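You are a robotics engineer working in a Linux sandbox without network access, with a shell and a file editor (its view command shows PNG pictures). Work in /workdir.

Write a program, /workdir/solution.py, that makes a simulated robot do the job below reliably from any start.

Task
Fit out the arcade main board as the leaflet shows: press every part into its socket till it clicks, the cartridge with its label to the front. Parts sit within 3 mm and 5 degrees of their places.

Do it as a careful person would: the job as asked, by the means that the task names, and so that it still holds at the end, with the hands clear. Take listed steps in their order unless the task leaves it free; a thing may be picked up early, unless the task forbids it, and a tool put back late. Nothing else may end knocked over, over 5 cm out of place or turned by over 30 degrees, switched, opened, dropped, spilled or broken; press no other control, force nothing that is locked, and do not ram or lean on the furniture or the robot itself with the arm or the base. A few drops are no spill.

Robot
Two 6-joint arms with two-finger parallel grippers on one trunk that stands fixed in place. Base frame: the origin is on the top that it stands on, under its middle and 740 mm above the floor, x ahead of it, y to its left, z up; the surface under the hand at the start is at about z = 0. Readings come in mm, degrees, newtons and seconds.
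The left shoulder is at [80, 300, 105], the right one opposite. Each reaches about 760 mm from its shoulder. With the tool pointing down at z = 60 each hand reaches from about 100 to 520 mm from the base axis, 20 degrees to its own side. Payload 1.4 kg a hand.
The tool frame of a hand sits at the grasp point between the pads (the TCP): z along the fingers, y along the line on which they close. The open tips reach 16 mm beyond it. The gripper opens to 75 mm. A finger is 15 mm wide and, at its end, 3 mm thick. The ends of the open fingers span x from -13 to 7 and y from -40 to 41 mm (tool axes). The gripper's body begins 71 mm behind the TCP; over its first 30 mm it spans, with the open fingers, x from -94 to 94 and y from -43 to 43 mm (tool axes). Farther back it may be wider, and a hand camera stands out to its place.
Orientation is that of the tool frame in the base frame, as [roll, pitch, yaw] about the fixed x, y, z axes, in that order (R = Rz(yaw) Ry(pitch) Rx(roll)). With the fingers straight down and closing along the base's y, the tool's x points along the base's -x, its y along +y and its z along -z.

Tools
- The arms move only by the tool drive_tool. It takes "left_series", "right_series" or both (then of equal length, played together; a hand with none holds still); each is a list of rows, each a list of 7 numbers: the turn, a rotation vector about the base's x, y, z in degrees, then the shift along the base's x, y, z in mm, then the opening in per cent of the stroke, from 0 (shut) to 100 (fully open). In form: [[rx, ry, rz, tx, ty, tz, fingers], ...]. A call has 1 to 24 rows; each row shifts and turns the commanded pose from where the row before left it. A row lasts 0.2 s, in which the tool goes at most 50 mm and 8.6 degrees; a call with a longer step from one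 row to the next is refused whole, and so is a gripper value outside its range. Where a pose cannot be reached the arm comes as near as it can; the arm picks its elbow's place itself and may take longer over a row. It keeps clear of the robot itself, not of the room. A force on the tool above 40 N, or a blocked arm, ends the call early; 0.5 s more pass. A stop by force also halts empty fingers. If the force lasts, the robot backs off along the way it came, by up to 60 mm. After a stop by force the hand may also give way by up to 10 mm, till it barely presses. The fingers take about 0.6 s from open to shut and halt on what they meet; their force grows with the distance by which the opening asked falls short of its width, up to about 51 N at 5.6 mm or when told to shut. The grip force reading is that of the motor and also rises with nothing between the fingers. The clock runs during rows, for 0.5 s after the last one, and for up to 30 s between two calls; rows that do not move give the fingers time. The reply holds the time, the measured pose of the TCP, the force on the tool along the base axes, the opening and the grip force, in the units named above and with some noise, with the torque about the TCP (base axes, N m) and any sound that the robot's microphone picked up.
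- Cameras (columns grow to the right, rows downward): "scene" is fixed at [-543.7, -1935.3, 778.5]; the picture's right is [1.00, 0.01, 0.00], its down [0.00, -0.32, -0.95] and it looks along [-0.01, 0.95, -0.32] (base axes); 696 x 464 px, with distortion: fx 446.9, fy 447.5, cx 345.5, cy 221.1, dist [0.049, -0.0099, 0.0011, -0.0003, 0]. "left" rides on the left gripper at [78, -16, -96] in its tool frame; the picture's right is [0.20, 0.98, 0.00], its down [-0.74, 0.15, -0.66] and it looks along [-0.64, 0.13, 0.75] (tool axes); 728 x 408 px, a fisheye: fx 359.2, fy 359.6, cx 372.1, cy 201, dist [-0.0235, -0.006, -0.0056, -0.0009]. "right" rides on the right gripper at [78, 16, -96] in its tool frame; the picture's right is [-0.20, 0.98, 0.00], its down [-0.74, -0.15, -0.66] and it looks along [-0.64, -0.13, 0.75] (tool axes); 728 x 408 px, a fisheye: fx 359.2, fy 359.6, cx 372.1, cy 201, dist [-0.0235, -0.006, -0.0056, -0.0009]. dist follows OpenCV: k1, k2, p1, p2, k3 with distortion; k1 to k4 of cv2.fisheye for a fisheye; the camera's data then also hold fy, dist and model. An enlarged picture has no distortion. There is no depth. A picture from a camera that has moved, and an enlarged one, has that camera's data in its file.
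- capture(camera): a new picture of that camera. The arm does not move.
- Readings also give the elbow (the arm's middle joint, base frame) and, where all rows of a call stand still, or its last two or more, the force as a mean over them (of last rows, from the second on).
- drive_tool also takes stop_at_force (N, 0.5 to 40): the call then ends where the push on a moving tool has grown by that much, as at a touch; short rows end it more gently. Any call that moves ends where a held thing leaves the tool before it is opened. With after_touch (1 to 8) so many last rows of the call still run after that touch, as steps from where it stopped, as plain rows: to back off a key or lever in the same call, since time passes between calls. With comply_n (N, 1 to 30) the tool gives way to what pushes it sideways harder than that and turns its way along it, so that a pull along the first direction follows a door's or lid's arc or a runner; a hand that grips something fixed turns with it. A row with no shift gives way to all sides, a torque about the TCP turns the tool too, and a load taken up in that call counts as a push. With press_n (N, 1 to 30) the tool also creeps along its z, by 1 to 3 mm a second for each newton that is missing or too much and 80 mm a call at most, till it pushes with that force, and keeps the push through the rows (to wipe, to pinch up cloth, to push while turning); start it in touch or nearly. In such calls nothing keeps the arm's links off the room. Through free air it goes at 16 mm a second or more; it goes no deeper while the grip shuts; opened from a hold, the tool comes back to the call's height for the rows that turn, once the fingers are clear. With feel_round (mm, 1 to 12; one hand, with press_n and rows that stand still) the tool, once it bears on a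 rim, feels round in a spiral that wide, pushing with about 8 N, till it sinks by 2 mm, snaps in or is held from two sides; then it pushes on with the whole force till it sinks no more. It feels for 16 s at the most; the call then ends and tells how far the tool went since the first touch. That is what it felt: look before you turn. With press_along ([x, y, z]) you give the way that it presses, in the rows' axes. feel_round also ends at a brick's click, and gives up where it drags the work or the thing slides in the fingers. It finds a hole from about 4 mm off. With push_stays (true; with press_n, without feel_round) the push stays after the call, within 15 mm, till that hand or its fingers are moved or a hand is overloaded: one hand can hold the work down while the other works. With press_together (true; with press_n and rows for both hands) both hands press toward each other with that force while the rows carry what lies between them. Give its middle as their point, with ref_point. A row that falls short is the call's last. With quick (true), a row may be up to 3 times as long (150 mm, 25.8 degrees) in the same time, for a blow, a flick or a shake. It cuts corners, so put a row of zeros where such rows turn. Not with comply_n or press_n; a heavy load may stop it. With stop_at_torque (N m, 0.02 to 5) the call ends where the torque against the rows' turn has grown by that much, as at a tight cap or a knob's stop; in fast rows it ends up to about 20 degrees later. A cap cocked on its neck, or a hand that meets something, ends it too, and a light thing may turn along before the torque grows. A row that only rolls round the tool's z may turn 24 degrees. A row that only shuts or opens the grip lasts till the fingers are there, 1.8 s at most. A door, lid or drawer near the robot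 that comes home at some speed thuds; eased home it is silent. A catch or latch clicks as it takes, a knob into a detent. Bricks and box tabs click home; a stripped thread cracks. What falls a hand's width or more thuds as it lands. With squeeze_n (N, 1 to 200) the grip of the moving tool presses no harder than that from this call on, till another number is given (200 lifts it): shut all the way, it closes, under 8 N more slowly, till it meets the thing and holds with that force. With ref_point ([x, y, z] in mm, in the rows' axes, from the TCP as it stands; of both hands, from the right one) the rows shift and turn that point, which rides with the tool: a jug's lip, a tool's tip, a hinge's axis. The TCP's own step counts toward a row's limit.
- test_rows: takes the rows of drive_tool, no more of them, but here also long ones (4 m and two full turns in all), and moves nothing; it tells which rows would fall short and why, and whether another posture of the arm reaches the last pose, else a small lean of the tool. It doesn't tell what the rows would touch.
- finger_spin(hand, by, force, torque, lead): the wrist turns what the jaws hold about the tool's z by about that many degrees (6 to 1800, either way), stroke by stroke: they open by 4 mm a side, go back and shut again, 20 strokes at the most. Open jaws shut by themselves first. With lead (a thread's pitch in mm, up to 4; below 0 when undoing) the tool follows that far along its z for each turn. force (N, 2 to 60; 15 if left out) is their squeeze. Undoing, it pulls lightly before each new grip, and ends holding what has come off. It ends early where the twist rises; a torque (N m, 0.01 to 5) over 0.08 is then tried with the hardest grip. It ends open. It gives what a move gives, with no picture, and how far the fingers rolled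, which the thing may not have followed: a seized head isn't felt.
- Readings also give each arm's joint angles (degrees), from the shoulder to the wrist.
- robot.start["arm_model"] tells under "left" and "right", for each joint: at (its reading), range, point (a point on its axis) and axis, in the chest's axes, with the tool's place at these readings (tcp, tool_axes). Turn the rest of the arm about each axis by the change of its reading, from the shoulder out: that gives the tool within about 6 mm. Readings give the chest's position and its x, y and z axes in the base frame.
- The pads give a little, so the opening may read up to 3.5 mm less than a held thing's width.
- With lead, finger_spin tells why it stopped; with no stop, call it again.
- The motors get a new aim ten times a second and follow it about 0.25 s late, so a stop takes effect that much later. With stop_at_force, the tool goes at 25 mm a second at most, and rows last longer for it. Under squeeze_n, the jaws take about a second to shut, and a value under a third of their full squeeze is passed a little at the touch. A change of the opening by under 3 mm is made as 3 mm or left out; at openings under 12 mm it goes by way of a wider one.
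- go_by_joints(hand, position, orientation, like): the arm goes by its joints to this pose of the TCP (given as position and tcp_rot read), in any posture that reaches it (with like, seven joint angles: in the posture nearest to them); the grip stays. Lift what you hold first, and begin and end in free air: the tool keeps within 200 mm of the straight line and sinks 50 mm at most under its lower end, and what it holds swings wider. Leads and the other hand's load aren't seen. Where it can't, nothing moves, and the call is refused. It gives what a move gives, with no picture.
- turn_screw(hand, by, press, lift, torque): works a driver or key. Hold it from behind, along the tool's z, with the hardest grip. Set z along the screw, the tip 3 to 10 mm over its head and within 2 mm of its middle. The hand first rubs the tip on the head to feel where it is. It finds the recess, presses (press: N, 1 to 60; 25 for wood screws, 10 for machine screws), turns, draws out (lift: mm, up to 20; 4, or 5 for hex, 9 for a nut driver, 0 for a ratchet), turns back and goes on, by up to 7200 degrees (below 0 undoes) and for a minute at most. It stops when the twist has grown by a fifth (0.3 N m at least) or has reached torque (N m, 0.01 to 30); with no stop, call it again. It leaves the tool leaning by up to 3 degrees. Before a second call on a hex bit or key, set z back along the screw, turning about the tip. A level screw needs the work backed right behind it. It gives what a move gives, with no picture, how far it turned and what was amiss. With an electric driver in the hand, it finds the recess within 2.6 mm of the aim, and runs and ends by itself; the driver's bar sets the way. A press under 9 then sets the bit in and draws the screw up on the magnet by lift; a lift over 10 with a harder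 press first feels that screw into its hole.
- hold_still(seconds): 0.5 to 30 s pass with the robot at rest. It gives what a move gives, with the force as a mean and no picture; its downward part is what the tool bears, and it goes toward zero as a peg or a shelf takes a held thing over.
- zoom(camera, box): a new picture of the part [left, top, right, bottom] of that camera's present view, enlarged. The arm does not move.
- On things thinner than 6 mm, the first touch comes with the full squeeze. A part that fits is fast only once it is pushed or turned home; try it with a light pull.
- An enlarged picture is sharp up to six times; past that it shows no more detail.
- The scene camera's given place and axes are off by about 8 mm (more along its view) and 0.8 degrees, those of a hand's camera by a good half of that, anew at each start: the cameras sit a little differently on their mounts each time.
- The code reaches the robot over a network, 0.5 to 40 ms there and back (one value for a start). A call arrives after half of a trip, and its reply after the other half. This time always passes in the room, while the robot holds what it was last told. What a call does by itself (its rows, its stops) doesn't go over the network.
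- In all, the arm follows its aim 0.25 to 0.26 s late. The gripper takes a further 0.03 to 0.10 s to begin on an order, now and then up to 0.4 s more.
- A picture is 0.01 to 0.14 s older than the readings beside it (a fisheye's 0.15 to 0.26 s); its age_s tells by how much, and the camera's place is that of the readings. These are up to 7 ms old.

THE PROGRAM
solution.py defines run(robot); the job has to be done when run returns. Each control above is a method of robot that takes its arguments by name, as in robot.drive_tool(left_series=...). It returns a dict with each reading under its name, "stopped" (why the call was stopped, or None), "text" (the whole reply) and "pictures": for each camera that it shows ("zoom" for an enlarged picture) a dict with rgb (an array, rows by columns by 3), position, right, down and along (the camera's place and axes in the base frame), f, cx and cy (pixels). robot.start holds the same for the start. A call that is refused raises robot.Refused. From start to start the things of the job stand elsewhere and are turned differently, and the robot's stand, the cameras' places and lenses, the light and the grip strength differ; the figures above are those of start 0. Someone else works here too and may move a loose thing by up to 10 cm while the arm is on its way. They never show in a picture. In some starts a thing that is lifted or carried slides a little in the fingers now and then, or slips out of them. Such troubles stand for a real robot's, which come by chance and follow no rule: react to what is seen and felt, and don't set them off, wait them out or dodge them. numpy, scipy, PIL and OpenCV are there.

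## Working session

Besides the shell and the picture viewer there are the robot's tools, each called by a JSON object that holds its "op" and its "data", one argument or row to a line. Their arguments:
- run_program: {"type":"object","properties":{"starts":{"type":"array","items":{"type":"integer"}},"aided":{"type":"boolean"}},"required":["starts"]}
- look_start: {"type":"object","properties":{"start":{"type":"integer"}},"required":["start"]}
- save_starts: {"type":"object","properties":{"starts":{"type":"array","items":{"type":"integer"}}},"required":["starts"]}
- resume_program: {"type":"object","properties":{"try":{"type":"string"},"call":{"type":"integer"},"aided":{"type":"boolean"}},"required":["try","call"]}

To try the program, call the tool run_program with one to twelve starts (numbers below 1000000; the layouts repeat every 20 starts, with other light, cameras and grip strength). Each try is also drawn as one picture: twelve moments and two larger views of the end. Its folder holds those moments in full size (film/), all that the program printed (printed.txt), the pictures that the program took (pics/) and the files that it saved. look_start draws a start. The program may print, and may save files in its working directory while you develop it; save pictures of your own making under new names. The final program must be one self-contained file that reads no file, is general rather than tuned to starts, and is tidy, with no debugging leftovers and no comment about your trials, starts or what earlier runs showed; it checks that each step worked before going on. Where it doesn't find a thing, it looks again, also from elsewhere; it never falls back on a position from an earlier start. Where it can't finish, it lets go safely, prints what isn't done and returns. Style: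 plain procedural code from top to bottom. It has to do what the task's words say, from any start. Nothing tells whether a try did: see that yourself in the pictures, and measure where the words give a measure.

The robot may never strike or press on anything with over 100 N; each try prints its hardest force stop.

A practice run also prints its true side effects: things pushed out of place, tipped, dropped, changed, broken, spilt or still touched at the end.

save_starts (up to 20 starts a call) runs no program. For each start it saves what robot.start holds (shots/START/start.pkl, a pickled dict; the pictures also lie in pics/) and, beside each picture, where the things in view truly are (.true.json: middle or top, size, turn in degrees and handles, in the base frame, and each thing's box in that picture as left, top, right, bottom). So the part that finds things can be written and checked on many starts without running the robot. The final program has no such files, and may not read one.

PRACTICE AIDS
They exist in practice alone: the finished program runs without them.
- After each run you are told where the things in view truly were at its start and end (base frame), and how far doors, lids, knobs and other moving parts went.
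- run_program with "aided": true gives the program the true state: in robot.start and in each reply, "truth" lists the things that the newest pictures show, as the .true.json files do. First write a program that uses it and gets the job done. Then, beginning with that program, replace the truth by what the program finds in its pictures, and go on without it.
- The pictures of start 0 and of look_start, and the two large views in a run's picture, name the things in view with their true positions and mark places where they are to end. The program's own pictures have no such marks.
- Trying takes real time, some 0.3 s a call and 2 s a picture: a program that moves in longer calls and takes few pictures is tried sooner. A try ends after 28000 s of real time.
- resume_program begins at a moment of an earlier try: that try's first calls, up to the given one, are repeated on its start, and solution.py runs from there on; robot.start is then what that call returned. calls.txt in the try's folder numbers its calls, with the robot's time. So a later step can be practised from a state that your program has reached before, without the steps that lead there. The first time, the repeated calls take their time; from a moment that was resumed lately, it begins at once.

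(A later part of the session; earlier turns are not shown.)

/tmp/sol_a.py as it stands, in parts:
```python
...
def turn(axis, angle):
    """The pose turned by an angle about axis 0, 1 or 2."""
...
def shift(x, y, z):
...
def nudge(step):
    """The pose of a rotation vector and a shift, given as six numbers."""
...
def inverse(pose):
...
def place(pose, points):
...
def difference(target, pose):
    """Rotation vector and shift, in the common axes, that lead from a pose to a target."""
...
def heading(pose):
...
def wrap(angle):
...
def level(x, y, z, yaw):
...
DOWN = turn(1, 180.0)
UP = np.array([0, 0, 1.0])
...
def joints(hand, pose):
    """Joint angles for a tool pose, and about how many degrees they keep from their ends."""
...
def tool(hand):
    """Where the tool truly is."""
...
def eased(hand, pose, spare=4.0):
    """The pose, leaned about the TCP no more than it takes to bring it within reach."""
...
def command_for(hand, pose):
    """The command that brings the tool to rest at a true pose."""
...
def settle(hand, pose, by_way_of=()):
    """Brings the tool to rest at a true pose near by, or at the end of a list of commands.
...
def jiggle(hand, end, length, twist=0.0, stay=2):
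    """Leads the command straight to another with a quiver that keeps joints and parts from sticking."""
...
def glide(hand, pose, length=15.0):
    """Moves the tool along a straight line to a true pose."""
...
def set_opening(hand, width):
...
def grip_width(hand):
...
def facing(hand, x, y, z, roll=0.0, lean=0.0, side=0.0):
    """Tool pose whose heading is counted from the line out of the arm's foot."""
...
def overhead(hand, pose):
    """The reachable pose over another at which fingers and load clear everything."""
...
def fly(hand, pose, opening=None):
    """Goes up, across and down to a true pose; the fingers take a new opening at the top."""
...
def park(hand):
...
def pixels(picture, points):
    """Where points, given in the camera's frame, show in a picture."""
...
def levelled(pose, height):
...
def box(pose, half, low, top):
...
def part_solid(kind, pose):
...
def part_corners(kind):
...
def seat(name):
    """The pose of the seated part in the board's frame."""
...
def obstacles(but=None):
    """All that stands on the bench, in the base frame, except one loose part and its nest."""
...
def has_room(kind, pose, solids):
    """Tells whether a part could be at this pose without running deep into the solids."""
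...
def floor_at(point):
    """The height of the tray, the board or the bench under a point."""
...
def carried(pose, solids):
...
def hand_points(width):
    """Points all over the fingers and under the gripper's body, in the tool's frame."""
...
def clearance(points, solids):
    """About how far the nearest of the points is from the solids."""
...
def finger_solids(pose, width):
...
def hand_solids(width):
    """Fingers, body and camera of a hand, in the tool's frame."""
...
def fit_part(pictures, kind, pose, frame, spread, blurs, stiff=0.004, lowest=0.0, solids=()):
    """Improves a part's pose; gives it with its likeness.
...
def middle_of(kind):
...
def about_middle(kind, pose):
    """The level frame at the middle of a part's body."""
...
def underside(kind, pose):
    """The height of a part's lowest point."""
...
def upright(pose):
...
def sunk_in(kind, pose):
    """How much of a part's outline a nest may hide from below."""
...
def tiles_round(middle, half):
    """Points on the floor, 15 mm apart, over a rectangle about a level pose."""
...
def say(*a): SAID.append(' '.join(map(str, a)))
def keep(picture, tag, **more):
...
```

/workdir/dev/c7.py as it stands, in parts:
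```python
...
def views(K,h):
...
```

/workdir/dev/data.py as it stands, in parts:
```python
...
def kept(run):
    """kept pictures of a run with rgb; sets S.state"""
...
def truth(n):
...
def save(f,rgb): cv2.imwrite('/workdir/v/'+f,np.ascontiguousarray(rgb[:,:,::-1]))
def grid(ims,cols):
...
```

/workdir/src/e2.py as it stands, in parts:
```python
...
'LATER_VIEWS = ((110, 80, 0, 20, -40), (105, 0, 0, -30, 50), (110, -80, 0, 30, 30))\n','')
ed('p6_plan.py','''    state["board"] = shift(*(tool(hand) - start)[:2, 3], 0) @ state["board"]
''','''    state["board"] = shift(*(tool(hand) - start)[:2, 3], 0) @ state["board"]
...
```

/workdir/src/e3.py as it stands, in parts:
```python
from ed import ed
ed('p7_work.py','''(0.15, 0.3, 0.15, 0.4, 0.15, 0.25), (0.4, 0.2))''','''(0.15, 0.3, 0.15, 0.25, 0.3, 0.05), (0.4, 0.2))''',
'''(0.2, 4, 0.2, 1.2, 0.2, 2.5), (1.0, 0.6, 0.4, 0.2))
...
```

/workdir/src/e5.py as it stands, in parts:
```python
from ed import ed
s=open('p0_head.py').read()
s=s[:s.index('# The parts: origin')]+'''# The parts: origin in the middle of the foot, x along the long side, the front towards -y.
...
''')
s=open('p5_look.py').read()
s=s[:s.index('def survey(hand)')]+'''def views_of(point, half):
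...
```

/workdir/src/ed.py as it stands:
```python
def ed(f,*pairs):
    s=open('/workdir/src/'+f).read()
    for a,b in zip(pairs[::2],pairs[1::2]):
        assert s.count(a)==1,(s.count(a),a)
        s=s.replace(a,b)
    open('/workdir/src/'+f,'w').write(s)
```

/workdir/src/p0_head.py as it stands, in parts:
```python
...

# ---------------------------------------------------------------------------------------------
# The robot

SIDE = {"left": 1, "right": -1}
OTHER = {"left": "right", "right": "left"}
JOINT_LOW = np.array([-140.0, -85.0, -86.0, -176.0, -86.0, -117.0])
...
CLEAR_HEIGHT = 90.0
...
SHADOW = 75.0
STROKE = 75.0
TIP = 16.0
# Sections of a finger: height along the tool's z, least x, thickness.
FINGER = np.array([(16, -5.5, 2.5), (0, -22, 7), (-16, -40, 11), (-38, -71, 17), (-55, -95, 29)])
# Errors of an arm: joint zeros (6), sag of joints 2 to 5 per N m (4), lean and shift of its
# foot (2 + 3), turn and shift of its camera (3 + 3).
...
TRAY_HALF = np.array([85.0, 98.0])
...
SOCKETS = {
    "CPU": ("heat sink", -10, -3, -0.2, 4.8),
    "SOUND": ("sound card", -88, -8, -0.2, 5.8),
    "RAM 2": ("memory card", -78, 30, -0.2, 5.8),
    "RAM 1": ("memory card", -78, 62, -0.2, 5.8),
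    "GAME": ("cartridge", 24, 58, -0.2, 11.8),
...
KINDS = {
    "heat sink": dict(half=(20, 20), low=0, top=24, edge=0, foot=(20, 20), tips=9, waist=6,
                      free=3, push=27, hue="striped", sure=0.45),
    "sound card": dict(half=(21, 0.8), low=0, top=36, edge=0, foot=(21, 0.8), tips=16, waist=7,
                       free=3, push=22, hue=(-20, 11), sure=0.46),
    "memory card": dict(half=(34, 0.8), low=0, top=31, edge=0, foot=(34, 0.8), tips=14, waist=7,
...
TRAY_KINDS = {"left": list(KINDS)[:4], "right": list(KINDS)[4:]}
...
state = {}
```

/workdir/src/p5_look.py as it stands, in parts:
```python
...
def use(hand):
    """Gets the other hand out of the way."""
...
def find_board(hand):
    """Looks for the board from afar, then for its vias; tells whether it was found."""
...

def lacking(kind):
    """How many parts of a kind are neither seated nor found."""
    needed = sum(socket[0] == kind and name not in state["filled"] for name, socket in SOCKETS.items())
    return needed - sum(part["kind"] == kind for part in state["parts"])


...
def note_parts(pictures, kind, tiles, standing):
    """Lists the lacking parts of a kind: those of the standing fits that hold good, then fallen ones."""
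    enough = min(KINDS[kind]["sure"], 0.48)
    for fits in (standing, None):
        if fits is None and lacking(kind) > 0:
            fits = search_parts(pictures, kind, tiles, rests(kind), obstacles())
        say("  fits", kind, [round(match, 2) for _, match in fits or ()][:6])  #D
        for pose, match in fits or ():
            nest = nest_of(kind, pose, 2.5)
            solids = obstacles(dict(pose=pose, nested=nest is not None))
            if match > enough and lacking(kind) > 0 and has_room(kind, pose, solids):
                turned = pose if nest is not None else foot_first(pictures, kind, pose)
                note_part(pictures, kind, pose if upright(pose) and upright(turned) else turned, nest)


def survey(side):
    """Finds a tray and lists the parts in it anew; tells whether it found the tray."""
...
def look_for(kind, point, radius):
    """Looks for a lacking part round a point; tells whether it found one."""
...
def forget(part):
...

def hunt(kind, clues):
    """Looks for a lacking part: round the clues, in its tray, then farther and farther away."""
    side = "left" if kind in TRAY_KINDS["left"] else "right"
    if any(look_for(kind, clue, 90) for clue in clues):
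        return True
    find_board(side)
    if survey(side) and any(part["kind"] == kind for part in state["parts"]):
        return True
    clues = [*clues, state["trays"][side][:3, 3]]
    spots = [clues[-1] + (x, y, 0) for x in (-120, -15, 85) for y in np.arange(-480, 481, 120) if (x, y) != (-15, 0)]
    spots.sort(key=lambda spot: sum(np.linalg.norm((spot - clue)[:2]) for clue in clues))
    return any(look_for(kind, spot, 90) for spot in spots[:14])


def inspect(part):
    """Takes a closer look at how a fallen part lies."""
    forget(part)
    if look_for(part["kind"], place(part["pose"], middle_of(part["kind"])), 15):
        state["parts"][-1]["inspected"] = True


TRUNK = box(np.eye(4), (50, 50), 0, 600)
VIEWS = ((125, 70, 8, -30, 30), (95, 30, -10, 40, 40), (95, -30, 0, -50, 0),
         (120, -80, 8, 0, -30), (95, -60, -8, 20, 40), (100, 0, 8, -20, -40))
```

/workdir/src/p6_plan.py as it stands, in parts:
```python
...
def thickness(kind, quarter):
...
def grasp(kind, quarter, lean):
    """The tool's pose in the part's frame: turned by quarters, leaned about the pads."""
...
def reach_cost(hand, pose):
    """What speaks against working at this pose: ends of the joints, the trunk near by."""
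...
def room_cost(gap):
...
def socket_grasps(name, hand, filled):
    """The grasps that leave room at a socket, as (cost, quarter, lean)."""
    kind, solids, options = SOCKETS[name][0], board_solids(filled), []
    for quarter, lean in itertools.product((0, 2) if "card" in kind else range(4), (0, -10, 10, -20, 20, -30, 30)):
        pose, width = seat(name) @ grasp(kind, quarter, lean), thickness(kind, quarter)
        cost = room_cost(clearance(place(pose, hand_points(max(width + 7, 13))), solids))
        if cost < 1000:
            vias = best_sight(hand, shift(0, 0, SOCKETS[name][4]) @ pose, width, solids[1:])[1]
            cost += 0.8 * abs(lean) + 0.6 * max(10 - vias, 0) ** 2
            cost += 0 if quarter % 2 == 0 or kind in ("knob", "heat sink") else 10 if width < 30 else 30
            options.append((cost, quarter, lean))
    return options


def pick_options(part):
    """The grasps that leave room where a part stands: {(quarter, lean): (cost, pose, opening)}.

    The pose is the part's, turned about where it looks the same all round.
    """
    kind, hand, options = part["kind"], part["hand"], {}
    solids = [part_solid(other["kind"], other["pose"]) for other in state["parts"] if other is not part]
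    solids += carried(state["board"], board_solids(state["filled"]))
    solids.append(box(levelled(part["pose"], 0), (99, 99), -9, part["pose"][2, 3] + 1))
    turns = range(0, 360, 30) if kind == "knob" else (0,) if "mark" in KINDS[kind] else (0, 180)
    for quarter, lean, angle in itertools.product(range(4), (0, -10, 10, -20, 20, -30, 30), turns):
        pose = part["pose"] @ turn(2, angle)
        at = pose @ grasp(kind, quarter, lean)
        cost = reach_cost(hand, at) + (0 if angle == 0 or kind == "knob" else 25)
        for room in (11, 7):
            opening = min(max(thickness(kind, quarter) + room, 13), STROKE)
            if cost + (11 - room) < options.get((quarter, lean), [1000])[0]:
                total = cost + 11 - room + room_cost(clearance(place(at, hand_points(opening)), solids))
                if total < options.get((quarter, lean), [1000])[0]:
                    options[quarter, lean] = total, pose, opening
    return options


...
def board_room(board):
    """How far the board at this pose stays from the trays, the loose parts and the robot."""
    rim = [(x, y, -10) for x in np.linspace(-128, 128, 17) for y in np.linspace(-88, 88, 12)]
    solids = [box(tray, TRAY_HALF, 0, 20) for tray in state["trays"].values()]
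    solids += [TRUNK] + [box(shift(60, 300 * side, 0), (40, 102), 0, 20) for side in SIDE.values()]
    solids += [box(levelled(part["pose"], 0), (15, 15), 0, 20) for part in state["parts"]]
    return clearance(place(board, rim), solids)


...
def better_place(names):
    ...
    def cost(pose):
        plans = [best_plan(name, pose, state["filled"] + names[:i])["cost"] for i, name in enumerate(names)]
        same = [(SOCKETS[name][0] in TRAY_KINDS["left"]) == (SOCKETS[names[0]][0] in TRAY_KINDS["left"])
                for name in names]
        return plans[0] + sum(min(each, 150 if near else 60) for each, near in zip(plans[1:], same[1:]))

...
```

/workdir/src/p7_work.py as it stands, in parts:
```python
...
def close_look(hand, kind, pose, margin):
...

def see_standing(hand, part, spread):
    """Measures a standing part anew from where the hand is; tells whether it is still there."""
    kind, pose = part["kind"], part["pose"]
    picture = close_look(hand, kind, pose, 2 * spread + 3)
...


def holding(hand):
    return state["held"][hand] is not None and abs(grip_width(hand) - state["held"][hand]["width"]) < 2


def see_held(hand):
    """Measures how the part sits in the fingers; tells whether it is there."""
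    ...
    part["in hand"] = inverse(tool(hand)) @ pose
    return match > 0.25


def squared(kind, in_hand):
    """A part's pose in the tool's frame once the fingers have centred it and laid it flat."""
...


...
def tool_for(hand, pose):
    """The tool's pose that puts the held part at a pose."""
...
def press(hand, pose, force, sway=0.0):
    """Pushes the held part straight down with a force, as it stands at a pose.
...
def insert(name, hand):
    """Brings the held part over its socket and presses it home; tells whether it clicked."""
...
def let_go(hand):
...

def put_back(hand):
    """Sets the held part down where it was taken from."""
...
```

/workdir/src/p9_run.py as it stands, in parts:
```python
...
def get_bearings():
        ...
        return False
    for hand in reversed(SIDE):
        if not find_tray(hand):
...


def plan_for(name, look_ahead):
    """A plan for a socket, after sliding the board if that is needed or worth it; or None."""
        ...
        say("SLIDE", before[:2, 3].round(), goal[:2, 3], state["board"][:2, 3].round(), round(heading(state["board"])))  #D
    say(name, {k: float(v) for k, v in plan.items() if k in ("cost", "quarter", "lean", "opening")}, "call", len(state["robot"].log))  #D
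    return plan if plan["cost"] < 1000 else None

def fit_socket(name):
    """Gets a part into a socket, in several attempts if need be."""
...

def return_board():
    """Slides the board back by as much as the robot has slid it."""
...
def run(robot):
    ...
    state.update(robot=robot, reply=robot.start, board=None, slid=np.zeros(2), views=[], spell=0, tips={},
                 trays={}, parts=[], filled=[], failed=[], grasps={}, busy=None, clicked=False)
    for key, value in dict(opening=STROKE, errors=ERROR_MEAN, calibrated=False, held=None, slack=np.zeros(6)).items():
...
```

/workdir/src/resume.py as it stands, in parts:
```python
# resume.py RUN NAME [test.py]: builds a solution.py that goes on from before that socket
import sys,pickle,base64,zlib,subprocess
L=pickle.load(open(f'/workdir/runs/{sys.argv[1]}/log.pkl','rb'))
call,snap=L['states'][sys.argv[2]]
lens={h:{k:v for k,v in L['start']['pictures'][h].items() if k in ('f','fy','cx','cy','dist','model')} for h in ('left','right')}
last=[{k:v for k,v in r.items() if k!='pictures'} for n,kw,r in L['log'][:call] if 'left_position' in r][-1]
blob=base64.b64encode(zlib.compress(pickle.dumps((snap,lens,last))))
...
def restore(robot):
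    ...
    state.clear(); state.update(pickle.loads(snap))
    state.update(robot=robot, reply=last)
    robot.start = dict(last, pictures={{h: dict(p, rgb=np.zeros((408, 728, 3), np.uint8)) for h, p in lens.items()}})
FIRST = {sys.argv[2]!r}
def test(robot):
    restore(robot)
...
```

```bash
cd /workdir/src; cat > e6.py <<'EOF'
from ed import ed
s=open('p6_plan.py').read()
a=s.index('def pick_options(part)');b=s.index('# ---------------------------------------------------------------------------------------------\n# Sliding')
s=s[:a]+'''def turns_of(kind, step=30):
    """The turns about its upright axis that leave a part the same."""
    return range(0, 360, step) if kind == "knob" else (0,) if "mark" in KINDS[kind] else (0, 180)


def roomiest(at, width, solids, rooms):
    """The cost and the opening at which the hand best fits round a part of this width."""
    openings = [min(max(width + room, 13), STROKE) for room in rooms]
    return min((rooms[0] - room + room_cost(clearance(place(at, hand_points(opening)), solids)), opening)
               for room, opening in zip(rooms, openings))


def near_solids(part):
    middle = place(part["pose"], [middle_of(part["kind"])])
    return [solid for solid in obstacles(part) if clearance(middle, [solid]) < 130]


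def standing_options(part, hand):
    """The ways in which a hand can take a standing part, by (hand, quarter, lean).

    The pose in each is the part's, turned about where it looks the same all round.
    """
    kind, options = part["kind"], {}
    solids = near_solids(part) + [box(levelled(part["pose"], 0), (99, 99), -9, part["pose"][2, 3] + 1)]
    for quarter, lean, angle in itertools.product(range(4), LEANS, turns_of(kind)):
        pose, grip, width = part["pose"] @ turn(2, angle), grasp(kind, quarter, lean), thickness(kind, quarter)
        cost = reach_cost(hand, pose @ grip) + (0 if angle == 0 or kind == "knob" else 25)
        best = options.get((hand, quarter, lean), dict(cost=1000))["cost"]
        if cost < best:
            more, opening = roomiest(pose @ grip, width, solids, (11, 7))
            if cost + more < best:
                options[hand, quarter, lean] = dict(cost=cost + more, pose=pose, first=None,
                                                    take=dict(hand=hand, grip=grip, width=width, opening=opening))
    return options


def low_grasps(part, pose, spots):
    """The ways to take a fallen part from above, as (cost, take), the cheapest first.

    Each spot names the part's axis along which the fingers close and the point between the pads.
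    """
    kind, solids, takes = part["kind"], near_solids(part), []
    for (axis, point), sign, lean in itertools.product(spots, (1, -1), (0, -18, 18)):
        across, width = sign * pose[:3, axis], (thickness(kind, 1), thickness(kind, 0), KINDS[kind]["top"])[axis]
        if abs(across[2]) > 0.45:
            continue
        down = (across * across[2] - UP) / np.hypot(*across[:2])
        at = shift(*place(pose, point))
        at[:3, :3] = np.c_[np.cross(across, down), across, down]
        at = at @ turn(1, lean) @ shift(0, 0, 6 - TIP)
        floor = max(underside(kind, pose), floor_at(at[:2, 3]))
        at = shift(0, 0, max(floor - 0.3 - place(at, hand_points(width + 7))[:, 2].min(), 0)) @ at
        room, opening = roomiest(at, width, solids, (11, 7, 5))
        takes += [(room + 0.8 * abs(lean) + reach_cost(hand, at),
                   dict(hand=hand, grip=inverse(pose) @ at, width=width, opening=opening)) for hand in SIDE]
    return sorted((each for each in takes if each[0] < 1000), key=lambda each: each[0])


def beside(grip, opening, first):
    """The cost of taking a part that the other hand holds, and the grip, raised as far as is best."""
    points, solids = hand_points(opening), carried(first["grip"], hand_solids(first["width"]))
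    costs = [4 * rise + room_cost(clearance(place(shift(0, 0, rise) @ grip, points), solids) - 0.5) for rise in (0, 2, 4)]
    return min(costs), shift(0, 0, 2 * np.argmin(costs)) @ grip


def fallen_options(part):
    """The ways in which one hand takes a fallen part near its foot and the other takes it over."""
    kind, options = part["kind"], {}
    for angle in turns_of(kind, 90):
        pose = part["pose"] @ turn(2, angle)
        for cost, first in low_grasps(part, pose, [(axis, (0, 0, KINDS[kind]["waist"])) for axis in (0, 1)])[:6]:
            hand = OTHER[first["hand"]]
            for quarter, lean in itertools.product(range(4), LEANS):
                width = thickness(kind, quarter)
                opening = min(max(width + 11, 13), STROKE)
                more, grip = beside(grasp(kind, quarter, lean), opening, first)
                if 100 + cost + more < options.get((hand, quarter, lean), dict(cost=1000))["cost"]:
                    options[hand, quarter, lean] = dict(cost=100 + cost + more, pose=pose, first=first,
                                                        take=dict(hand=hand, grip=grip, width=width, opening=opening))
    return options


def pick_options(part):
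    hand = "left" if part["kind"] in TRAY_KINDS["left"] else "right"
    if not upright(part["pose"]):
        return fallen_options(part)
    return standing_options(part, hand) or standing_options(part, OTHER[hand])


def best_plan(name, board, filled):
    """The cheapest way to bring a fitting part to a socket with the board at this pose."""
    best = dict(cost=1000.0)
    for part, hand in itertools.product(state["parts"], SIDE):
        if part["kind"] != SOCKETS[name][0]:
            continue
        if "options" not in part:
            part["options"] = pick_options(part)
        if not any(way[0] == hand for way in part["options"]):
            continue
        key = name, hand, tuple(filled)
        if key not in state["grasps"]:
            state["grasps"][key] = sorted(socket_grasps(name, hand, filled))
        for cost, *way in state["grasps"][key]:
            option = part["options"].get((hand, *way), dict(cost=1000))
            cost += option["cost"] + 30 * state["failed"].count((name, hand, *way))
            if cost < best["cost"]:
                cost += reach_cost(hand, board @ seat(name) @ option["take"]["grip"])
                if cost < best["cost"]:
                    best = dict(option, cost=cost, part=part, way=(name, hand, *way))
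    return best


def meeting_place(take, first):
    """A pose of a part in the air at which both hands reach it by their grips, or None."""
    points, best = hand_points(STROKE / 2)[-230::4], (1000.0, None)
    for x, y, z, roll, lean, side in itertools.product((230, 290), (-70, 0, 70), (160, 210), range(-105, 106, 15),
                                                       range(0, 91, 15), range(-60, 61, 15)):
        pose = facing(take["hand"], x, y, z, roll, lean, side) @ inverse(take["grip"])
        cost = 0.2 * np.hypot(lean, side) + 0.05 * z
        for each, back in itertools.product((take, first), (0, STAND_OFF)):
            if cost < best[0]:
                q, spare = joints(each["hand"], pose @ each["grip"] @ shift(0, 0, -back))
                cost += 1000 if spare < 8 or q[2] < JOINT_LOW[2] + 32 else 0.1 * max(22 - spare, 0) ** 2
        if cost < best[0]:
            hands = np.vstack([place(pose @ each["grip"], points) for each in (take, first)])
            if hands[:, 2].min() > CLEAR_HEIGHT + 10 and 90 < hands[:, 0].min() and hands[:, 0].max() < 400:
                best = cost, pose
    say("   meeting", round(best[0]))  #D
    return best[1]


def free_place(hand, kind, pose, grips):
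    """A pose on the bare bench, tilted as this one, at which a hand reaches a part by all these grips."""
    rest = shift(*-place(pose, middle_of(kind))[:2], -underside(kind, pose)) @ pose
    solids = obstacles() + ROBOT + [box(tray, TRAY_HALF, 0, 9) for tray in state["trays"].values()]
    ends = [state["trays"][side][1, 3] for side in ("right", "left")]
    best = 1000.0, None
    for x, y in itertools.product(range(130, 381, 25), np.arange(*ends, 25)):
        cost = 4 * max(55 - clearance(np.array([(x, y, 4.0)]), solids), 0)
        for yaw in range(0, 360, 20) if cost < min(best[0], 130) else ():
            goal = level(x, y, 0, yaw) @ rest
            total = cost + sum(reach_cost(hand, goal @ grip) for grip in grips) + 0.05 * np.linalg.norm((goal - pose)[:2, 3])
            if total < best[0]:
                best = total, goal
    return best[1]


'''+s[b:]
open('p6_plan.py','w').write(s)
ed('p6_plan.py','''else range(4), (0, -10, 10, -20, 20, -30, 30)):''','''else range(4), LEANS):''',
'''    solids += [TRUNK] + [box(shift(60, 300 * side, 0), (40, 102), 0, 20) for side in SIDE.values()]
    solids += [box(levelled(part["pose"], 0), (15, 15), 0, 20) for part in state["parts"]]
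    return clearance(place(board, rim), solids)''',
'''    solids += [part_solid(part["kind"], part["pose"]) for part in state["parts"]
               if floor_at(part["pose"][:2, 3]) == 0]
    return clearance(place(board, rim), solids + ROBOT)''',
'''    rim = [(x, y, -10) for''','''    rim = [(x, y, -14) for''')
ed('p5_look.py','''TRUNK = box(np.eye(4), (50, 50), 0, 600)
''','''TRUNK = box(np.eye(4), (50, 50), 0, 600)
ROBOT = [TRUNK] + [box(shift(60, 300 * side, 0), (40, 102), 0, 20) for side in SIDE.values()]
''')
ed('p0_head.py','''STROKE = 75.0
''','''STROKE = 75.0
LEANS = (0, -10, 10, -20, 20, -30, 30)
# How far back a hand waits before the two meet.
STAND_OFF = 80.0
''')
s=open('p7_work.py').read()
a=s.index('def see_standing');b=s.index('def holding')
s=s[:a]+'''def see_resting(hand, part, spread):
    """Measures a resting part anew from where the hand is; gives the likeness as a share of a sure one."""
    kind, pose = part["kind"], part["pose"]
    picture = close_look(hand, kind, pose, 2 * spread + 3)
    others = [part_solid(other["kind"], other["pose"]) for other in state["parts"] if other is not part]
    loose = (0.1, 0.1, 0.25, spread, spread, 0.1) if upright(pose) else (0.6, 0.6, 0.8, spread, spread, 0.15)
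    pose, match = fit_part([picture], kind, pose, about_middle(kind, pose), loose,
                           (1.2, 0.6, 0.3)[spread < 1.5:], lowest=sunk_in(kind, pose), solids=others)
    keep(picture, "standing", kind=kind, pose=pose, match=match)  #D
    say("    standing %.2f" % match, difference(pose, part["pose"]).round(1), "z %.1f" % pose[2, 3])  #D
    part["pose"] = pose
    return match / KINDS[kind]["sure"]


def see_offered(hand, part, spread):
    """Measures a part that the other hand holds out, in all the pictures taken on the way to it."""
    kind, pose = part["kind"], part["pose"]
    part["pictures"].append(close_look(hand, kind, pose, 2 * spread + 3))
    fingers = finger_solids(pose @ inverse(part["in hand"]), grip_width(OTHER[hand]))
    pose, match = fit_part(part["pictures"][-3:], kind, pose, pose @ shift(*middle_of(kind)),
                           (0.4 * spread,) * 3 + (spread,) * 3, (2.0, 1.2, 0.6, 0.3)[2 * (spread < 3):], solids=fingers)
    keep(part["pictures"][-1], "offered", kind=kind, pose=pose, match=match)  #D
    say("    offered %.2f" % match, difference(inverse(tool(hand)) @ pose, inverse(tool(hand)) @ part["pose"]).round(1))  #D
    part["pose"] = pose
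    return match / KINDS[kind]["sure"]


'''+s[b:]
a=s.index('def squared');b=s.index('# ---------------------------------------------------------------------------------------------\n# Pressing')
s=s[:a]+'''def squared(in_hand, grip):
    """A part's pose in the tool's frame once the fingers have centred it and laid it flat."""
    axis = in_hand[:3, np.abs(in_hand[1, :3]).argmax()]
    spin = np.degrees(np.cross(axis * np.sign(axis[1]), (0, 1, 0)))
    middle = place(in_hand @ grip, (0, 0, TIP - 6))
    return shift(middle[0], 0, middle[2]) @ nudge(np.r_[spin, 0, 0, 0]) @ shift(*-middle) @ in_hand


def close_on(part, take, target, see):
    """Brings the open fingers round a part and shuts them; tells whether they hold it.

    target() gives the tool's pose for the grip, and see() measures the part anew.
    """
    hand = take["hand"]
    for _ in range(4):
        if not (jiggle(hand, command_for(hand, target()), 4, stay=3) and see(hand, part, 0.8) > 0.55):
            return False
        miss = place(inverse(tool(hand)), target()[:3, 3])
        say("    miss", miss.round(1))  #D
        if miss[2] > 5:
            return False
        if np.all(np.abs(miss) < (2.2, 1.3, 2.0 if upright(part["pose"]) else 1.2)):
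            break
        state["slack"][hand] = state["slack"][hand] + 0.7 * (joints(hand, target())[0] - joints(hand, tool(hand))[0])
    in_hand = squared(inverse(tool(hand)) @ part["pose"], take["grip"])
    set_opening(hand, 0)
    if abs(grip_width(hand) - take["width"] + 1) > 2.5:
        say("    bad width", grip_width(hand))  #D
        set_opening(hand, take["opening"])
        return False
    state["held"][hand] = {"kind": part["kind"], "in hand": in_hand, "width": grip_width(hand), "home": part["pose"]}
    return True


def pick(part, take, sure):
    """Takes a resting part up, if the first look at it is this sure; tells whether the hand holds it."""
    hand, grip, kind = take["hand"], take["grip"], part["kind"]
    use(hand)

    def target(height=0.0):
        pose = part["pose"]
        if upright(pose):
            middle = place(pose, (0, 0, KINDS[kind]["tips"] + 6))
            pose = level(*middle[:2], pose[2, 3], heading(pose))
        return eased(hand, shift(0, 0, height) @ pose @ grip, 1.0)

    over = max(place(part["pose"], part_corners(kind))[:, 2].max(), 14) - place(target(), (0, 0, TIP))[2] + 8
    if not (fly(hand, overhead(hand, target(over)), take["opening"]) and see_resting(hand, part, 3.0) > sure
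            and settle(hand, target(over)) and see_resting(hand, part, 1.5) > 0.6
            and close_on(part, take, target, see_resting)):
        return False
    forget(part)
    up = eased(hand, shift(0, 0, 18) @ tool(hand), 1.0)
    jiggle(hand, command_for(hand, up), 1.6, twist=0.8)
    say("    lifted", difference(tool(hand), up).round(1), state["reply"][hand + "_contact_force"])  #D
    return see_held(hand)


def hand_over(first, take, meeting):
    """Passes a held part to the other hand, which takes it by its top; tells whether that holds it."""
    giver, hand, grip, back = first["hand"], take["hand"], take["grip"], shift(0, 0, -STAND_OFF)
    if not (fly(giver, meeting @ first["grip"] @ back) and fly(hand, meeting @ grip @ back, take["opening"])
            and settle(giver, meeting @ first["grip"]) and see_held(giver)):
        return False
    part = dict(state["held"][giver], pose=tool(giver) @ state["held"][giver]["in hand"], pictures=[])
    grip = beside(grip, take["opening"], dict(first, grip=inverse(part["in hand"])))[1]
    over = KINDS[part["kind"]]["top"] - KINDS[part["kind"]]["tips"] + 6
    near = all(settle(hand, part["pose"] @ shift(0, 0, over + height) @ grip) and see_offered(hand, part, spread) > 0.6
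               for height, spread in ((35, 5.0), (14, 2.5), (0, 1.5)))
    taken = near and close_on(part, take, lambda: part["pose"] @ grip, see_offered)
    leaving = giver if taken else hand
    if taken:
        state["held"][hand]["home"], state["held"][giver] = None, None
        set_opening(giver, max(grip_width(giver) + 9, 13))
    jiggle(leaving, command_for(leaving, tool(leaving) @ shift(0, 0, -25)), 4, stay=0)
    glide(leaving, tool(leaving) @ shift(0, 0, 25 - STAND_OFF), 30)
    park(leaving)
    state["busy"] = OTHER[leaving]
    return taken and see_held(hand)


'''+s[b:]
a=s.index('def put_back')
s=s[:a]+'''def put_down(hand, pose):
    """Sets the held part down at a pose and lets go of it."""
    if pose is not None and holding(hand) and fly(hand, eased(hand, shift(0, 0, 14) @ tool_for(hand, pose), 1.0)):
        jiggle(hand, command_for(hand, tool_for(hand, pose)), 1.5, twist=0.8)
        sunk = (tool(hand) @ state["held"][hand]["in hand"] - pose)[2, 3]
        press(hand, shift(0, 0, max(sunk, 0)) @ pose, 2, sway=1.2 * upright(pose))
    let_go(hand)


def empty_hands():
    """Sets down what the hands still hold; gives the places where parts have left them."""
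    clues = []
    for hand in SIDE:
        part = state["held"][hand]
        if part:
            home = part["home"]
            if home is None and holding(hand):
                home = free_place(hand, part["kind"], levelled(tool(hand), 0), [inverse(part["in hand"])])
            use(hand)
            put_down(hand, home)
            clues.append(tool(hand)[:3, 3])
    return clues


def lay_anew(part):
    """Moves a fallen part to a free place, turned so that a hand can take it near its foot."""
    kind, pose, model = part["kind"], part["pose"], KINDS[part["kind"]]
    spots = [(axis, (0, 0, share * model["top"])) for axis in (0, 1) for share in (0.45, 0.7)]
    spots += [(2, (share * model["half"][0], 0, model["top"] / 2)) for share in (0, -0.4, 0.4)]
    proper = shift(*place(pose, (0, 0, model["waist"]))) @ turn(2, heading(pose @ turn(1, 90))) @ DOWN
    for _, take in low_grasps(part, pose, spots)[:4]:
        goal = free_place(take["hand"], kind, pose, [take["grip"], inverse(pose) @ proper])
        if goal is not None:
            say("  LAY ANEW", take["hand"], goal[:3, 3].round())  #D
            if pick(part, take, 0.7):
                state["held"][take["hand"]]["home"] = goal
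            return
'''
s=s.replace('''    return match > 0.25
''','''    return match > 0.45 * KINDS[kind]["sure"]
''')
open('p7_work.py','w').write(s)
s=open('p9_run.py').read()
a=s.index('    for hand in reversed(SIDE):');b=s.index('def plan_for')
s=s[:a]+'''    return all(survey(side) for side in reversed(SIDE))


'''+s[b:]
a=s.index('def fit_socket');b=s.index('def return_board')
s=s[:a]+'''def carry_out(plan, name, sure):
    """Takes a part as planned, by way of the other hand if it lies, and presses it home."""
    part, take, first = plan["part"], plan["take"], plan["first"]
    meeting = first and meeting_place(take, first)
    if first and meeting is None:
        state["failed"] += [plan["way"]] * 30
        return False
    part["pose"] = plan["pose"]
    if not (pick(part, first or take, sure) and (not first or hand_over(first, take, meeting))
            and insert(name, take["hand"])):
        return False
    state["filled"].append(name)
    let_go(take["hand"])
    return True


def fit_socket(name):
    """Gets a part into a socket, in several attempts if need be."""
    kind, clues = SOCKETS[name][0], []
    for attempt in range(7):
        if not any(part["kind"] == kind for part in state["parts"]) and not hunt(kind, clues):
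            return
        parts = [part for part in state["parts"] if part["kind"] == kind]
        if not any(upright(part["pose"]) or "inspected" in part for part in parts):
            inspect(parts[0])
        plan = plan_for(name, name in ("CPU", "USB") and attempt == 0)
        if plan and carry_out(plan, name, 1.0 if attempt == 0 and not plan["first"] else 0.8):
            return
        say("  FAILED", name); print("FAILED", name, "plan", bool(plan), "held", [h for h in SIDE if state["held"][h]], "call", len(state["robot"].log))  #D
        parts = [plan["part"]] if plan else [part for part in state["parts"] if part["kind"] == kind] or parts
        if plan:
            state["failed"].append(plan["way"])
        elif "inspected" in parts[0]:
            lay_anew(parts[0])
        forget(parts[0])
        clues = empty_hands() or [place(parts[0]["pose"], middle_of(kind))]
        look_for(kind, clues.pop(), 90)


'''+s[b:]
s=s.replace('''    say(name, {k: float(v) for k, v in plan.items() if k in ("cost", "quarter", "lean", "opening")}, "call", len(state["robot"].log))  #D''','''    say(name, round(plan["cost"]), plan.get("way"), "FIRST" * bool(plan.get("first")), "call", len(state["robot"].log))  #D''')
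open('p9_run.py','w').write(s)
EOF
python3 e6.py; cat /tmp/f2.out | tail -n +22; cat p9_run.py | head -20
```

```text
009_start30 l 36s [] lack ['heat sink', 'sound card', 'memory card', 'cartridge'] []
009_start31 r 7s ['tray by 5 [-1.7  0.3] 0.1'] lack [] [('plug', 'tilt 0', 'z 5'), ('relay', 'tilt 0', 'z 5'), ('knob', 'tilt 0', 'z 5'), ('orange fuse', 'tilt 0', 'z 5')]
009_start31 l 9s ['tray by 5 [ 6.3 -1. ] 0.4'] lack [] []
009_start32 r 7s [] lack ['dongle', 'plug', 'relay', 'knob', 'orange fuse', 'red fuse'] []
009_start32 l 4s [] lack ['heat sink', 'sound card', 'memory card', 'cartridge'] []
009_start33 r 7s ['tray by 5 [ 4.3 -1. ] -0.5'] lack [] [('plug', 'tilt 0', 'z 5'), ('plug', 'tilt 0', 'z 5'), ('red fuse', 'tilt 0', 'z 5')]
009_start33 l 11s ['tray by 5 [ 4.7 -3.2] -0.8'] lack [] []
009_start34 r 6s ['tray by 5 [5.2 1.3] 0.1'] lack [] [('plug', 'tilt 0', 'z 5'), ('plug', 'tilt 0', 'z 5'), ('red fuse', 'tilt 0', 'z 5')]


# ---------------------------------------------------------------------------------------------
# The job

def get_bearings():
    """Finds board, trays and parts; tells whether all that the work needs is known."""
    park("right")
    for hand in (*SIDE, *SIDE):
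        if not state["calibrated"][hand] and find_board(hand):
            calibrate(hand)
    if not all(state["calibrated"].values()):
        return False
    return all(survey(side) for side in reversed(SIDE))


def plan_for(name, look_ahead):
    """A plan for a socket, after sliding the board if that is needed or worth it; or None."""
    for attempt in range(3):
        for part in state["parts"]:
```

```bash
cd /workdir/dev; sleep 100; tail -n +27 /tmp/f2.out; python3 - <<'EOF'
from data import *
from c7 import views
ims=[]
for r,h in (('008_start22','right'),('008_start23','right'),('009_start30','left'),('009_start32','left')):
    K,L=kept(r);V=views(K,h);T=L['state']['trays'][h];print(r,len(V),T[:2,3],S.heading(T),L['state']['board'][:2,3],[ (t['name'][:5],t['centre']) for t in truth(int(r[-2:])) if 'board' in t['name'] or 'heat' in t['name']])
    im=V[0]['rgb'].copy()
    for u,v in S.pixels(V[0],S.place(S.inverse(V[0]['camera']),S.tiles_round(T,(75,90)))): cv2.circle(im,(int(u),int(v)),2,(255,255,0),-1)
    ims.append(cv2.resize(im[::-1,::-1],(400,400)))
save('a.png',grid(ims,4))
EOF
```

```text
009_start33 r 7s ['tray by 5 [ 4.3 -1. ] -0.5'] lack [] [('plug', 'tilt 0', 'z 5'), ('plug', 'tilt 0', 'z 5'), ('red fuse', 'tilt 0', 'z 5')]
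009_start33 l 11s ['tray by 5 [ 4.7 -3.2] -0.8'] lack [] []
009_start34 r 6s ['tray by 5 [5.2 1.3] 0.1'] lack [] [('plug', 'tilt 0', 'z 5'), ('plug', 'tilt 0', 'z 5'), ('red fuse', 'tilt 0', 'z 5')]
009_start34 l 9s ['tray by 5 [ 4.3 -2.8] 0.9'] lack [] []
009_start35 r 5s ['tray by 6 [ 4.7 -0.7] -1.3'] lack [] [('orange fuse', 'tilt 0', 'z 5'), ('red fuse', 'tilt 0', 'z 5')]
009_start35 l 11s ['tray by 5 [ 2.8 -0.5] -0.4'] lack [] []
009_start36 r 7s ['tray by 5 [ 4.2 -1. ] -0.1'] lack [] [('plug', 'tilt 0', 'z 5'), ('knob', 'tilt 0', 'z 5'), ('orange fuse', 'tilt 0', 'z 5'), ('red fuse', 'tilt 0', 'z 5')]
009_start36 l 10s ['tray by 5 [ 3.5 -2.4] 1.0'] lack [] []
009_start37 r 6s ['tray by 7 [-0.4 -1.9] 0.5'] lack [] [('plug', 'tilt 0', 'z 5')]
009_start37 l 14s [] lack ['heat sink'] [('sound card', 'tilt 0', 'z 5'), ('memory card', 'tilt 0', 'z 5'), ('memory card', 'tilt 0', 'z 5'), ('cartridge', 'tilt 0', 'z 5')]
009_start38 r 6s ['tray by 8 [ 4.3 -0.3] -0.5'] lack [] [('knob', 'tilt 0', 'z 5')]
009_start38 l 9s ['tray by 5 [ 5. -5.] 0.3'] lack [] []
009_start39 r 6s ['tray by 5 [4.1 0. ] 0.1'] lack [] [('plug', 'tilt 0', 'z 5'), ('plug', 'tilt 0', 'z 5'), ('red fuse', 'tilt 0', 'z 5')]
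009_start39 l 10s ['tray by 5 [ 3.6 -1.8] 0.8'] lack [] []
008_start22 3 [ 532.5 -113. ] -90.0 [245.21  26.39] [('arcad', [253.0, 24.0, 16.0]), ('large', [223.0, 239.0, 17.0])]
008_start23 3 [ 476.16 -152.8 ] -1.5000000000000002 [222.98 -17.18] [('arcad', [227.0, -15.0, 16.0]), ('large', [224.0, 237.0, 17.0])]
009_start30 3 [519.69 118.53] -94.5 [261.36 -20.51] [('arcad', [255.0, -25.0, 16.0]), ('large', [225.0, 193.0, 17.0])]
009_start32 3 [527.33 374.71] -178.5 [224.14  16.94] [('arcad', [240.0, 17.0, 16.0]), ('large', [225.0, 243.0, 17.0])]
```

View /workdir/v/a.png

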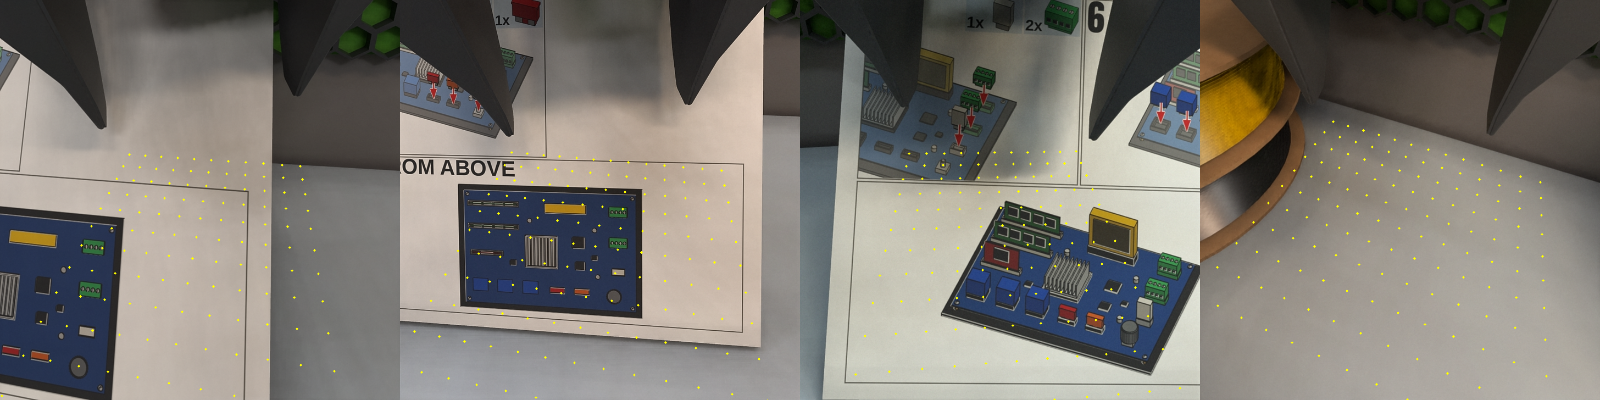

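```bash
cd /workdir/src; grep -h "miss" ../runs/024_*/debug.txt | python3 -c "
import sys,re,numpy as np
a=np.array([[float(x) for x in re.findall(r'-?\d+\.?\d*',l)] for l in sys.stdin]);print(len(a),a.min(0),a.max(0))"
cat > e7.py <<'EOF'
from ed import ed
ed('p5_look.py','''            solids = obstacles(dict(pose=pose, nested=nest is not None))
            if match > enough and lacking(kind) > 0 and has_room(kind, pose, solids):
''','''            solids = obstacles(dict(pose=pose, nested=nest is not None)) + state["phantoms"]
            if (match > enough and lacking(kind) > 0 and has_room(kind, pose, solids)
                    and underside(kind, pose) < floor_at(pose[:2, 3]) + 14):
''',
'''def hunt(kind, clues):
    """Looks for a lacking part: round the clues, in its tray, then farther and farther away."""
    side = "left" if kind in TRAY_KINDS["left"] else "right"
    if any(look_for(kind, clue, 90) for clue in clues):
        return True
    find_board(side)
    if survey(side) and any(part["kind"] == kind for part in state["parts"]):
        return True
    clues = [*clues, state["trays"][side][:3, 3]]
    spots = [clues[-1] + (x, y, 0) for x in (-120, -15, 85) for y in np.arange(-480, 481, 120) if (x, y) != (-15, 0)]
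    spots.sort(key=lambda spot: sum(np.linalg.norm((spot - clue)[:2]) for clue in clues))
    return any(look_for(kind, spot, 90) for spot in spots[:14])
''','''def known(kind):
    return [part for part in state["parts"] if part["kind"] == kind]


def hunt(kind):
    """Looks for a lacking part in its tray, then ever farther from there and from where it was lost."""
    side = side_of(kind)
    find_board(side)
    if survey(side) and known(kind):
        return True
    tray = state["trays"][side][:3, 3]
    lost = state["lost"].get(kind, tray)
    spots = [tray + (x, y, 0) for x in (-125, -20, 85) for y in range(-480, 481, 120) if (x, y) != (-20, 0)]
    spots.sort(key=lambda spot: np.linalg.norm((spot - tray)[:2]) + 2 * np.linalg.norm((spot - lost)[:2]))
    return any(look_for(kind, spot, 90) for spot in spots[:14])
''',
'''    """Takes a closer look at how a fallen part lies."""
    forget(part)
    if look_for(part["kind"], place(part["pose"], middle_of(part["kind"])), 15):
        state["parts"][-1]["inspected"] = True
''','''    """Takes a closer look at how a fallen part lies; tells whether it is truly there."""
    forget(part)
    if look_for(part["kind"], place(part["pose"], middle_of(part["kind"])), 15):
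        state["parts"][-1]["inspected"] = True
        return True
    state["phantoms"].append(part_solid(part["kind"], part["pose"]))
    return False
''',
'''def lacking(kind):''','''def side_of(kind):
    return "left" if kind in TRAY_KINDS["left"] else "right"


def lacking(kind):''',
'''    return needed - sum(part["kind"] == kind for part in state["parts"])''','''    return needed - len(known(kind))''')
ed('p6_plan.py','''    hand = "left" if part["kind"] in TRAY_KINDS["left"] else "right"
''','''    hand = side_of(part["kind"])
''','''    for part, hand in itertools.product(state["parts"], SIDE):
        if part["kind"] != SOCKETS[name][0]:
            continue
''','''    for part, hand in itertools.product(known(SOCKETS[name][0]), SIDE):
''',
'''        same = [(SOCKETS[name][0] in TRAY_KINDS["left"]) == (SOCKETS[names[0]][0] in TRAY_KINDS["left"])
                for name in names]
''','''        same = [side_of(SOCKETS[name][0]) == side_of(SOCKETS[names[0]][0]) for name in names]
''',
'''def free_place(hand, kind, pose, grips):
    """A pose on the bare bench, tilted as this one, at which a hand reaches a part by all these grips."""''',
'''def free_place(hand, kind, pose, grips):
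    """A pose on the bare bench, tilted as this one, at which a hand reaches a part by all these grips.

    An upright part is turned as nearly like the board as can be.
    """''',
'''            total = cost + sum(reach_cost(hand, goal @ grip) for grip in grips) + 0.05 * np.linalg.norm((goal - pose)[:2, 3])
''','''            total = cost + sum(reach_cost(hand, goal @ grip) for grip in grips)
            total += 0.05 * np.linalg.norm((goal - pose)[:2, 3])
            total += 0.3 * abs(wrap(heading(goal) - heading(state["board"]))) * upright(pose)
''')
ed('p7_work.py','''            and settle(giver, meeting @ first["grip"]) and see_held(giver)):
        return False
''','''            and settle(giver, meeting @ first["grip"]) and see_held(giver)):
        park(hand)
        return False
''',
'''    """Sets down what the hands still hold; gives the places where parts have left them."""
    clues = []
''','''    """Sets down what the hands still hold, and notes where it has left them."""
''','''            clues.append(tool(hand)[:3, 3])
    return clues
''','''            state["lost"][part["kind"]] = tool(hand)[:3, 3]
''',
'''    """Moves a fallen part to a free place, turned so that a hand can take it near its foot."""''',
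'''    """Moves a part that can't be taken as it rests to a free place, turned to suit the hand."""''',
'''        goal = free_place(take["hand"], kind, pose, [take["grip"], inverse(pose) @ proper])
''','''        goal = free_place(take["hand"], kind, pose, [take["grip"], inverse(pose) @ proper][:2 - upright(pose)])
''')
s=open('p9_run.py').read()
a=s.index('def fit_socket');b=s.index('def return_board')
s=s[:a]+'''def fit_socket(name):
    """Gets a part into a socket, in several attempts if need be."""
    kind, state["phantoms"] = SOCKETS[name][0], []
    for attempt in range(8):
        if not known(kind) and not hunt(kind):
            return
        if not any(upright(part["pose"]) or "inspected" in part for part in known(kind)) and not inspect(known(kind)[0]):
            continue
        plan = plan_for(name, name in ("CPU", "USB") and attempt == 0)
        part = plan["part"] if plan else known(kind)[0]
        state["lost"][kind] = place(part["pose"], middle_of(kind))
        if not plan:
            lay_anew(part)
        elif carry_out(plan, name, 1.0 if attempt == 0 and not plan["first"] else 0.8):
            return
        else:
            state["failed"].append(plan["way"])
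        say("  FAILED", name); print("FAILED", name, "plan", bool(plan), "held", [h for h in SIDE if state["held"][h]], "call", len(state["robot"].log))  #D
        forget(part)
        empty_hands()
        look_for(kind, state["lost"][kind], 90)


'''+s[b:]
s=s.replace("failed=[], grasps={},","failed=[], lost={}, phantoms=[], grasps={},")
open('p9_run.py','w').write(s)
ed('resume.py','''call,snap=L['states'][sys.argv[2]]
''','''call,snap=L['states'][sys.argv[2]] if sys.argv[2]!='END' else (len(L['log']),pickle.dumps({k:v for k,v in L['state'].items() if k!='edges'}))
call+=int(__import__('os').environ.get('OFF',0))
''','''L['log'][:call] if''','''L['log'][:call-int(__import__('os').environ.get('OFF',0))] if''','''    state.update(robot=robot, reply=last)
''','''    state.update(robot=robot, reply=last)
    state.setdefault("lost", {{}}); state.setdefault("phantoms", [])
    for part in state["parts"]: part.setdefault("nested", True)
''')
EOF
python3 e7.py; cat > t_one.py <<'EOF'


def test(robot):
    restore(robot)
    survey("right")
    fit_socket("5 A")
    park(state["busy"])
    print(state["filled"])
EOF
python3 resume.py 023_start50 CPU t_one.py
```

```text
117 [-1.9 -1.5 -1.6] [1.7 2.6 1.8]
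resume at call 60
```

{"op": "resume_program", "data": {
  "try": "runs/023_start50",
  "call": 60
}}

```text
start 50: the program crashed; ended at 214 s after 21 calls; force stops 0; side effects: none; picture: runs/027_start50/film.png
truly, at the start (base frame, mm): arcade main board middle [255.0, -25.0, 16.0], turned -76.0 degrees; volume knob middle [320.0, -343.0, 14.0], turned -90.0 degrees; large heat sink middle [225.0, 193.0, 17.0], turned -90.0 degrees; memory card middle [336.0, 271.0, 21.0], turned -90.0 degrees; memory card middle [280.0, 271.0, 21.0], turned -90.0 degrees; sound card middle [220.0, 277.0, 23.0], turned -90.0 degrees; blue relay middle [210.0, -247.0, 20.0], turned -90.0 degrees; blue relay middle [210.0, -295.0, 20.0], turned -90.0 degrees; blue relay middle [210.0, -343.0, 20.0], turned -90.0 degrees; red fuse middle [280.0, -291.0, 16.0], turned 37.0 degrees; orange fuse middle [280.0, -244.0, 8.0], turned 135.0 degrees; terminal plug middle [304.0, -248.0, 17.0], turned -107.0 degrees; terminal plug middle [320.0, -295.0, 17.0], turned -90.0 degrees; wireless dongle middle [258.0, -343.0, 23.0], turned -90.0 degrees; game cartridge middle [315.0, 190.0, 36.0], turned -90.0 degrees; component tray middle [270.0, -295.0, 7.0], turned -90.0 degrees
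truly, at the end (base frame, mm): arcade main board middle [255.0, -25.0, 16.0], turned -76.0 degrees; volume knob middle [320.0, -343.0, 14.0], turned -90.0 degrees; large heat sink middle [225.0, 193.0, 17.0], turned -90.0 degrees; memory card middle [336.0, 271.0, 21.0], turned -90.0 degrees; memory card middle [280.0, 271.0, 21.0], turned -90.0 degrees; sound card middle [220.0, 277.0, 23.0], turned -90.0 degrees; blue relay middle [210.0, -247.0, 20.0], turned -90.0 degrees; blue relay middle [210.0, -295.0, 20.0], turned -90.0 degrees; blue relay middle [210.0, -343.0, 20.0], turned -90.0 degrees; red fuse middle [280.0, -291.0, 16.0], turned 37.0 degrees; orange fuse middle [280.0, -244.0, 8.0], turned 135.0 degrees; terminal plug middle [304.0, -248.0, 17.0], turned -107.0 degrees; terminal plug middle [320.0, -295.0, 17.0], turned -90.0 degrees; wireless dongle middle [258.0, -343.0, 23.0], turned -90.0 degrees; game cartridge middle [315.0, 190.0, 36.0], turned -90.0 degrees; component tray middle [270.0, -295.0, 7.0], turned -90.0 degrees
pecks  | slips 0 stops 0 calls 21 pics 8
Traceback (most recent call last):
  File "solution.py", line 2179, in run
    try: main(rec)
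         ~~~~^^^^^
  File "solution.py", line 2147, in test
    fit_socket("5 A")
    ~~~~~~~~~~^^^^^^^
  File "solution.py", line 2175, in fit_socket
    _fit_socket(name)
    ~~~~~~~~~~~^^^^^^
  File "solution.py", line 2084, in fit_socket
    plan = plan_for(name, name in ("CPU", "USB") and attempt == 0)
  File "solution.py", line 2049, in plan_for
    goal = better_place(list(SOCKETS)[list(SOCKETS).index(name):])
  File "solution.py", line 1647, in better_place
    best = cost(board) - 40, None
           ~~~~^^^^^^^
  File "solution.py", line 1643, in cost
    plans = [best_plan(name, pose, state["filled"] + names[:i])["cost"] for i, name in enumerate(names)]
             ~~~~~~~~~^^^^^^^^^^^^^^^^^^^^^^^^^^^^^^^^^^^^^^^^^
  File "solution.py", line 1571, in best_plan
    cost += option["cost"] + 30 * state["failed"].count((name, hand, *way))
                                  ~~~~~^^^^^^^^^^
KeyError: 'failed'
```

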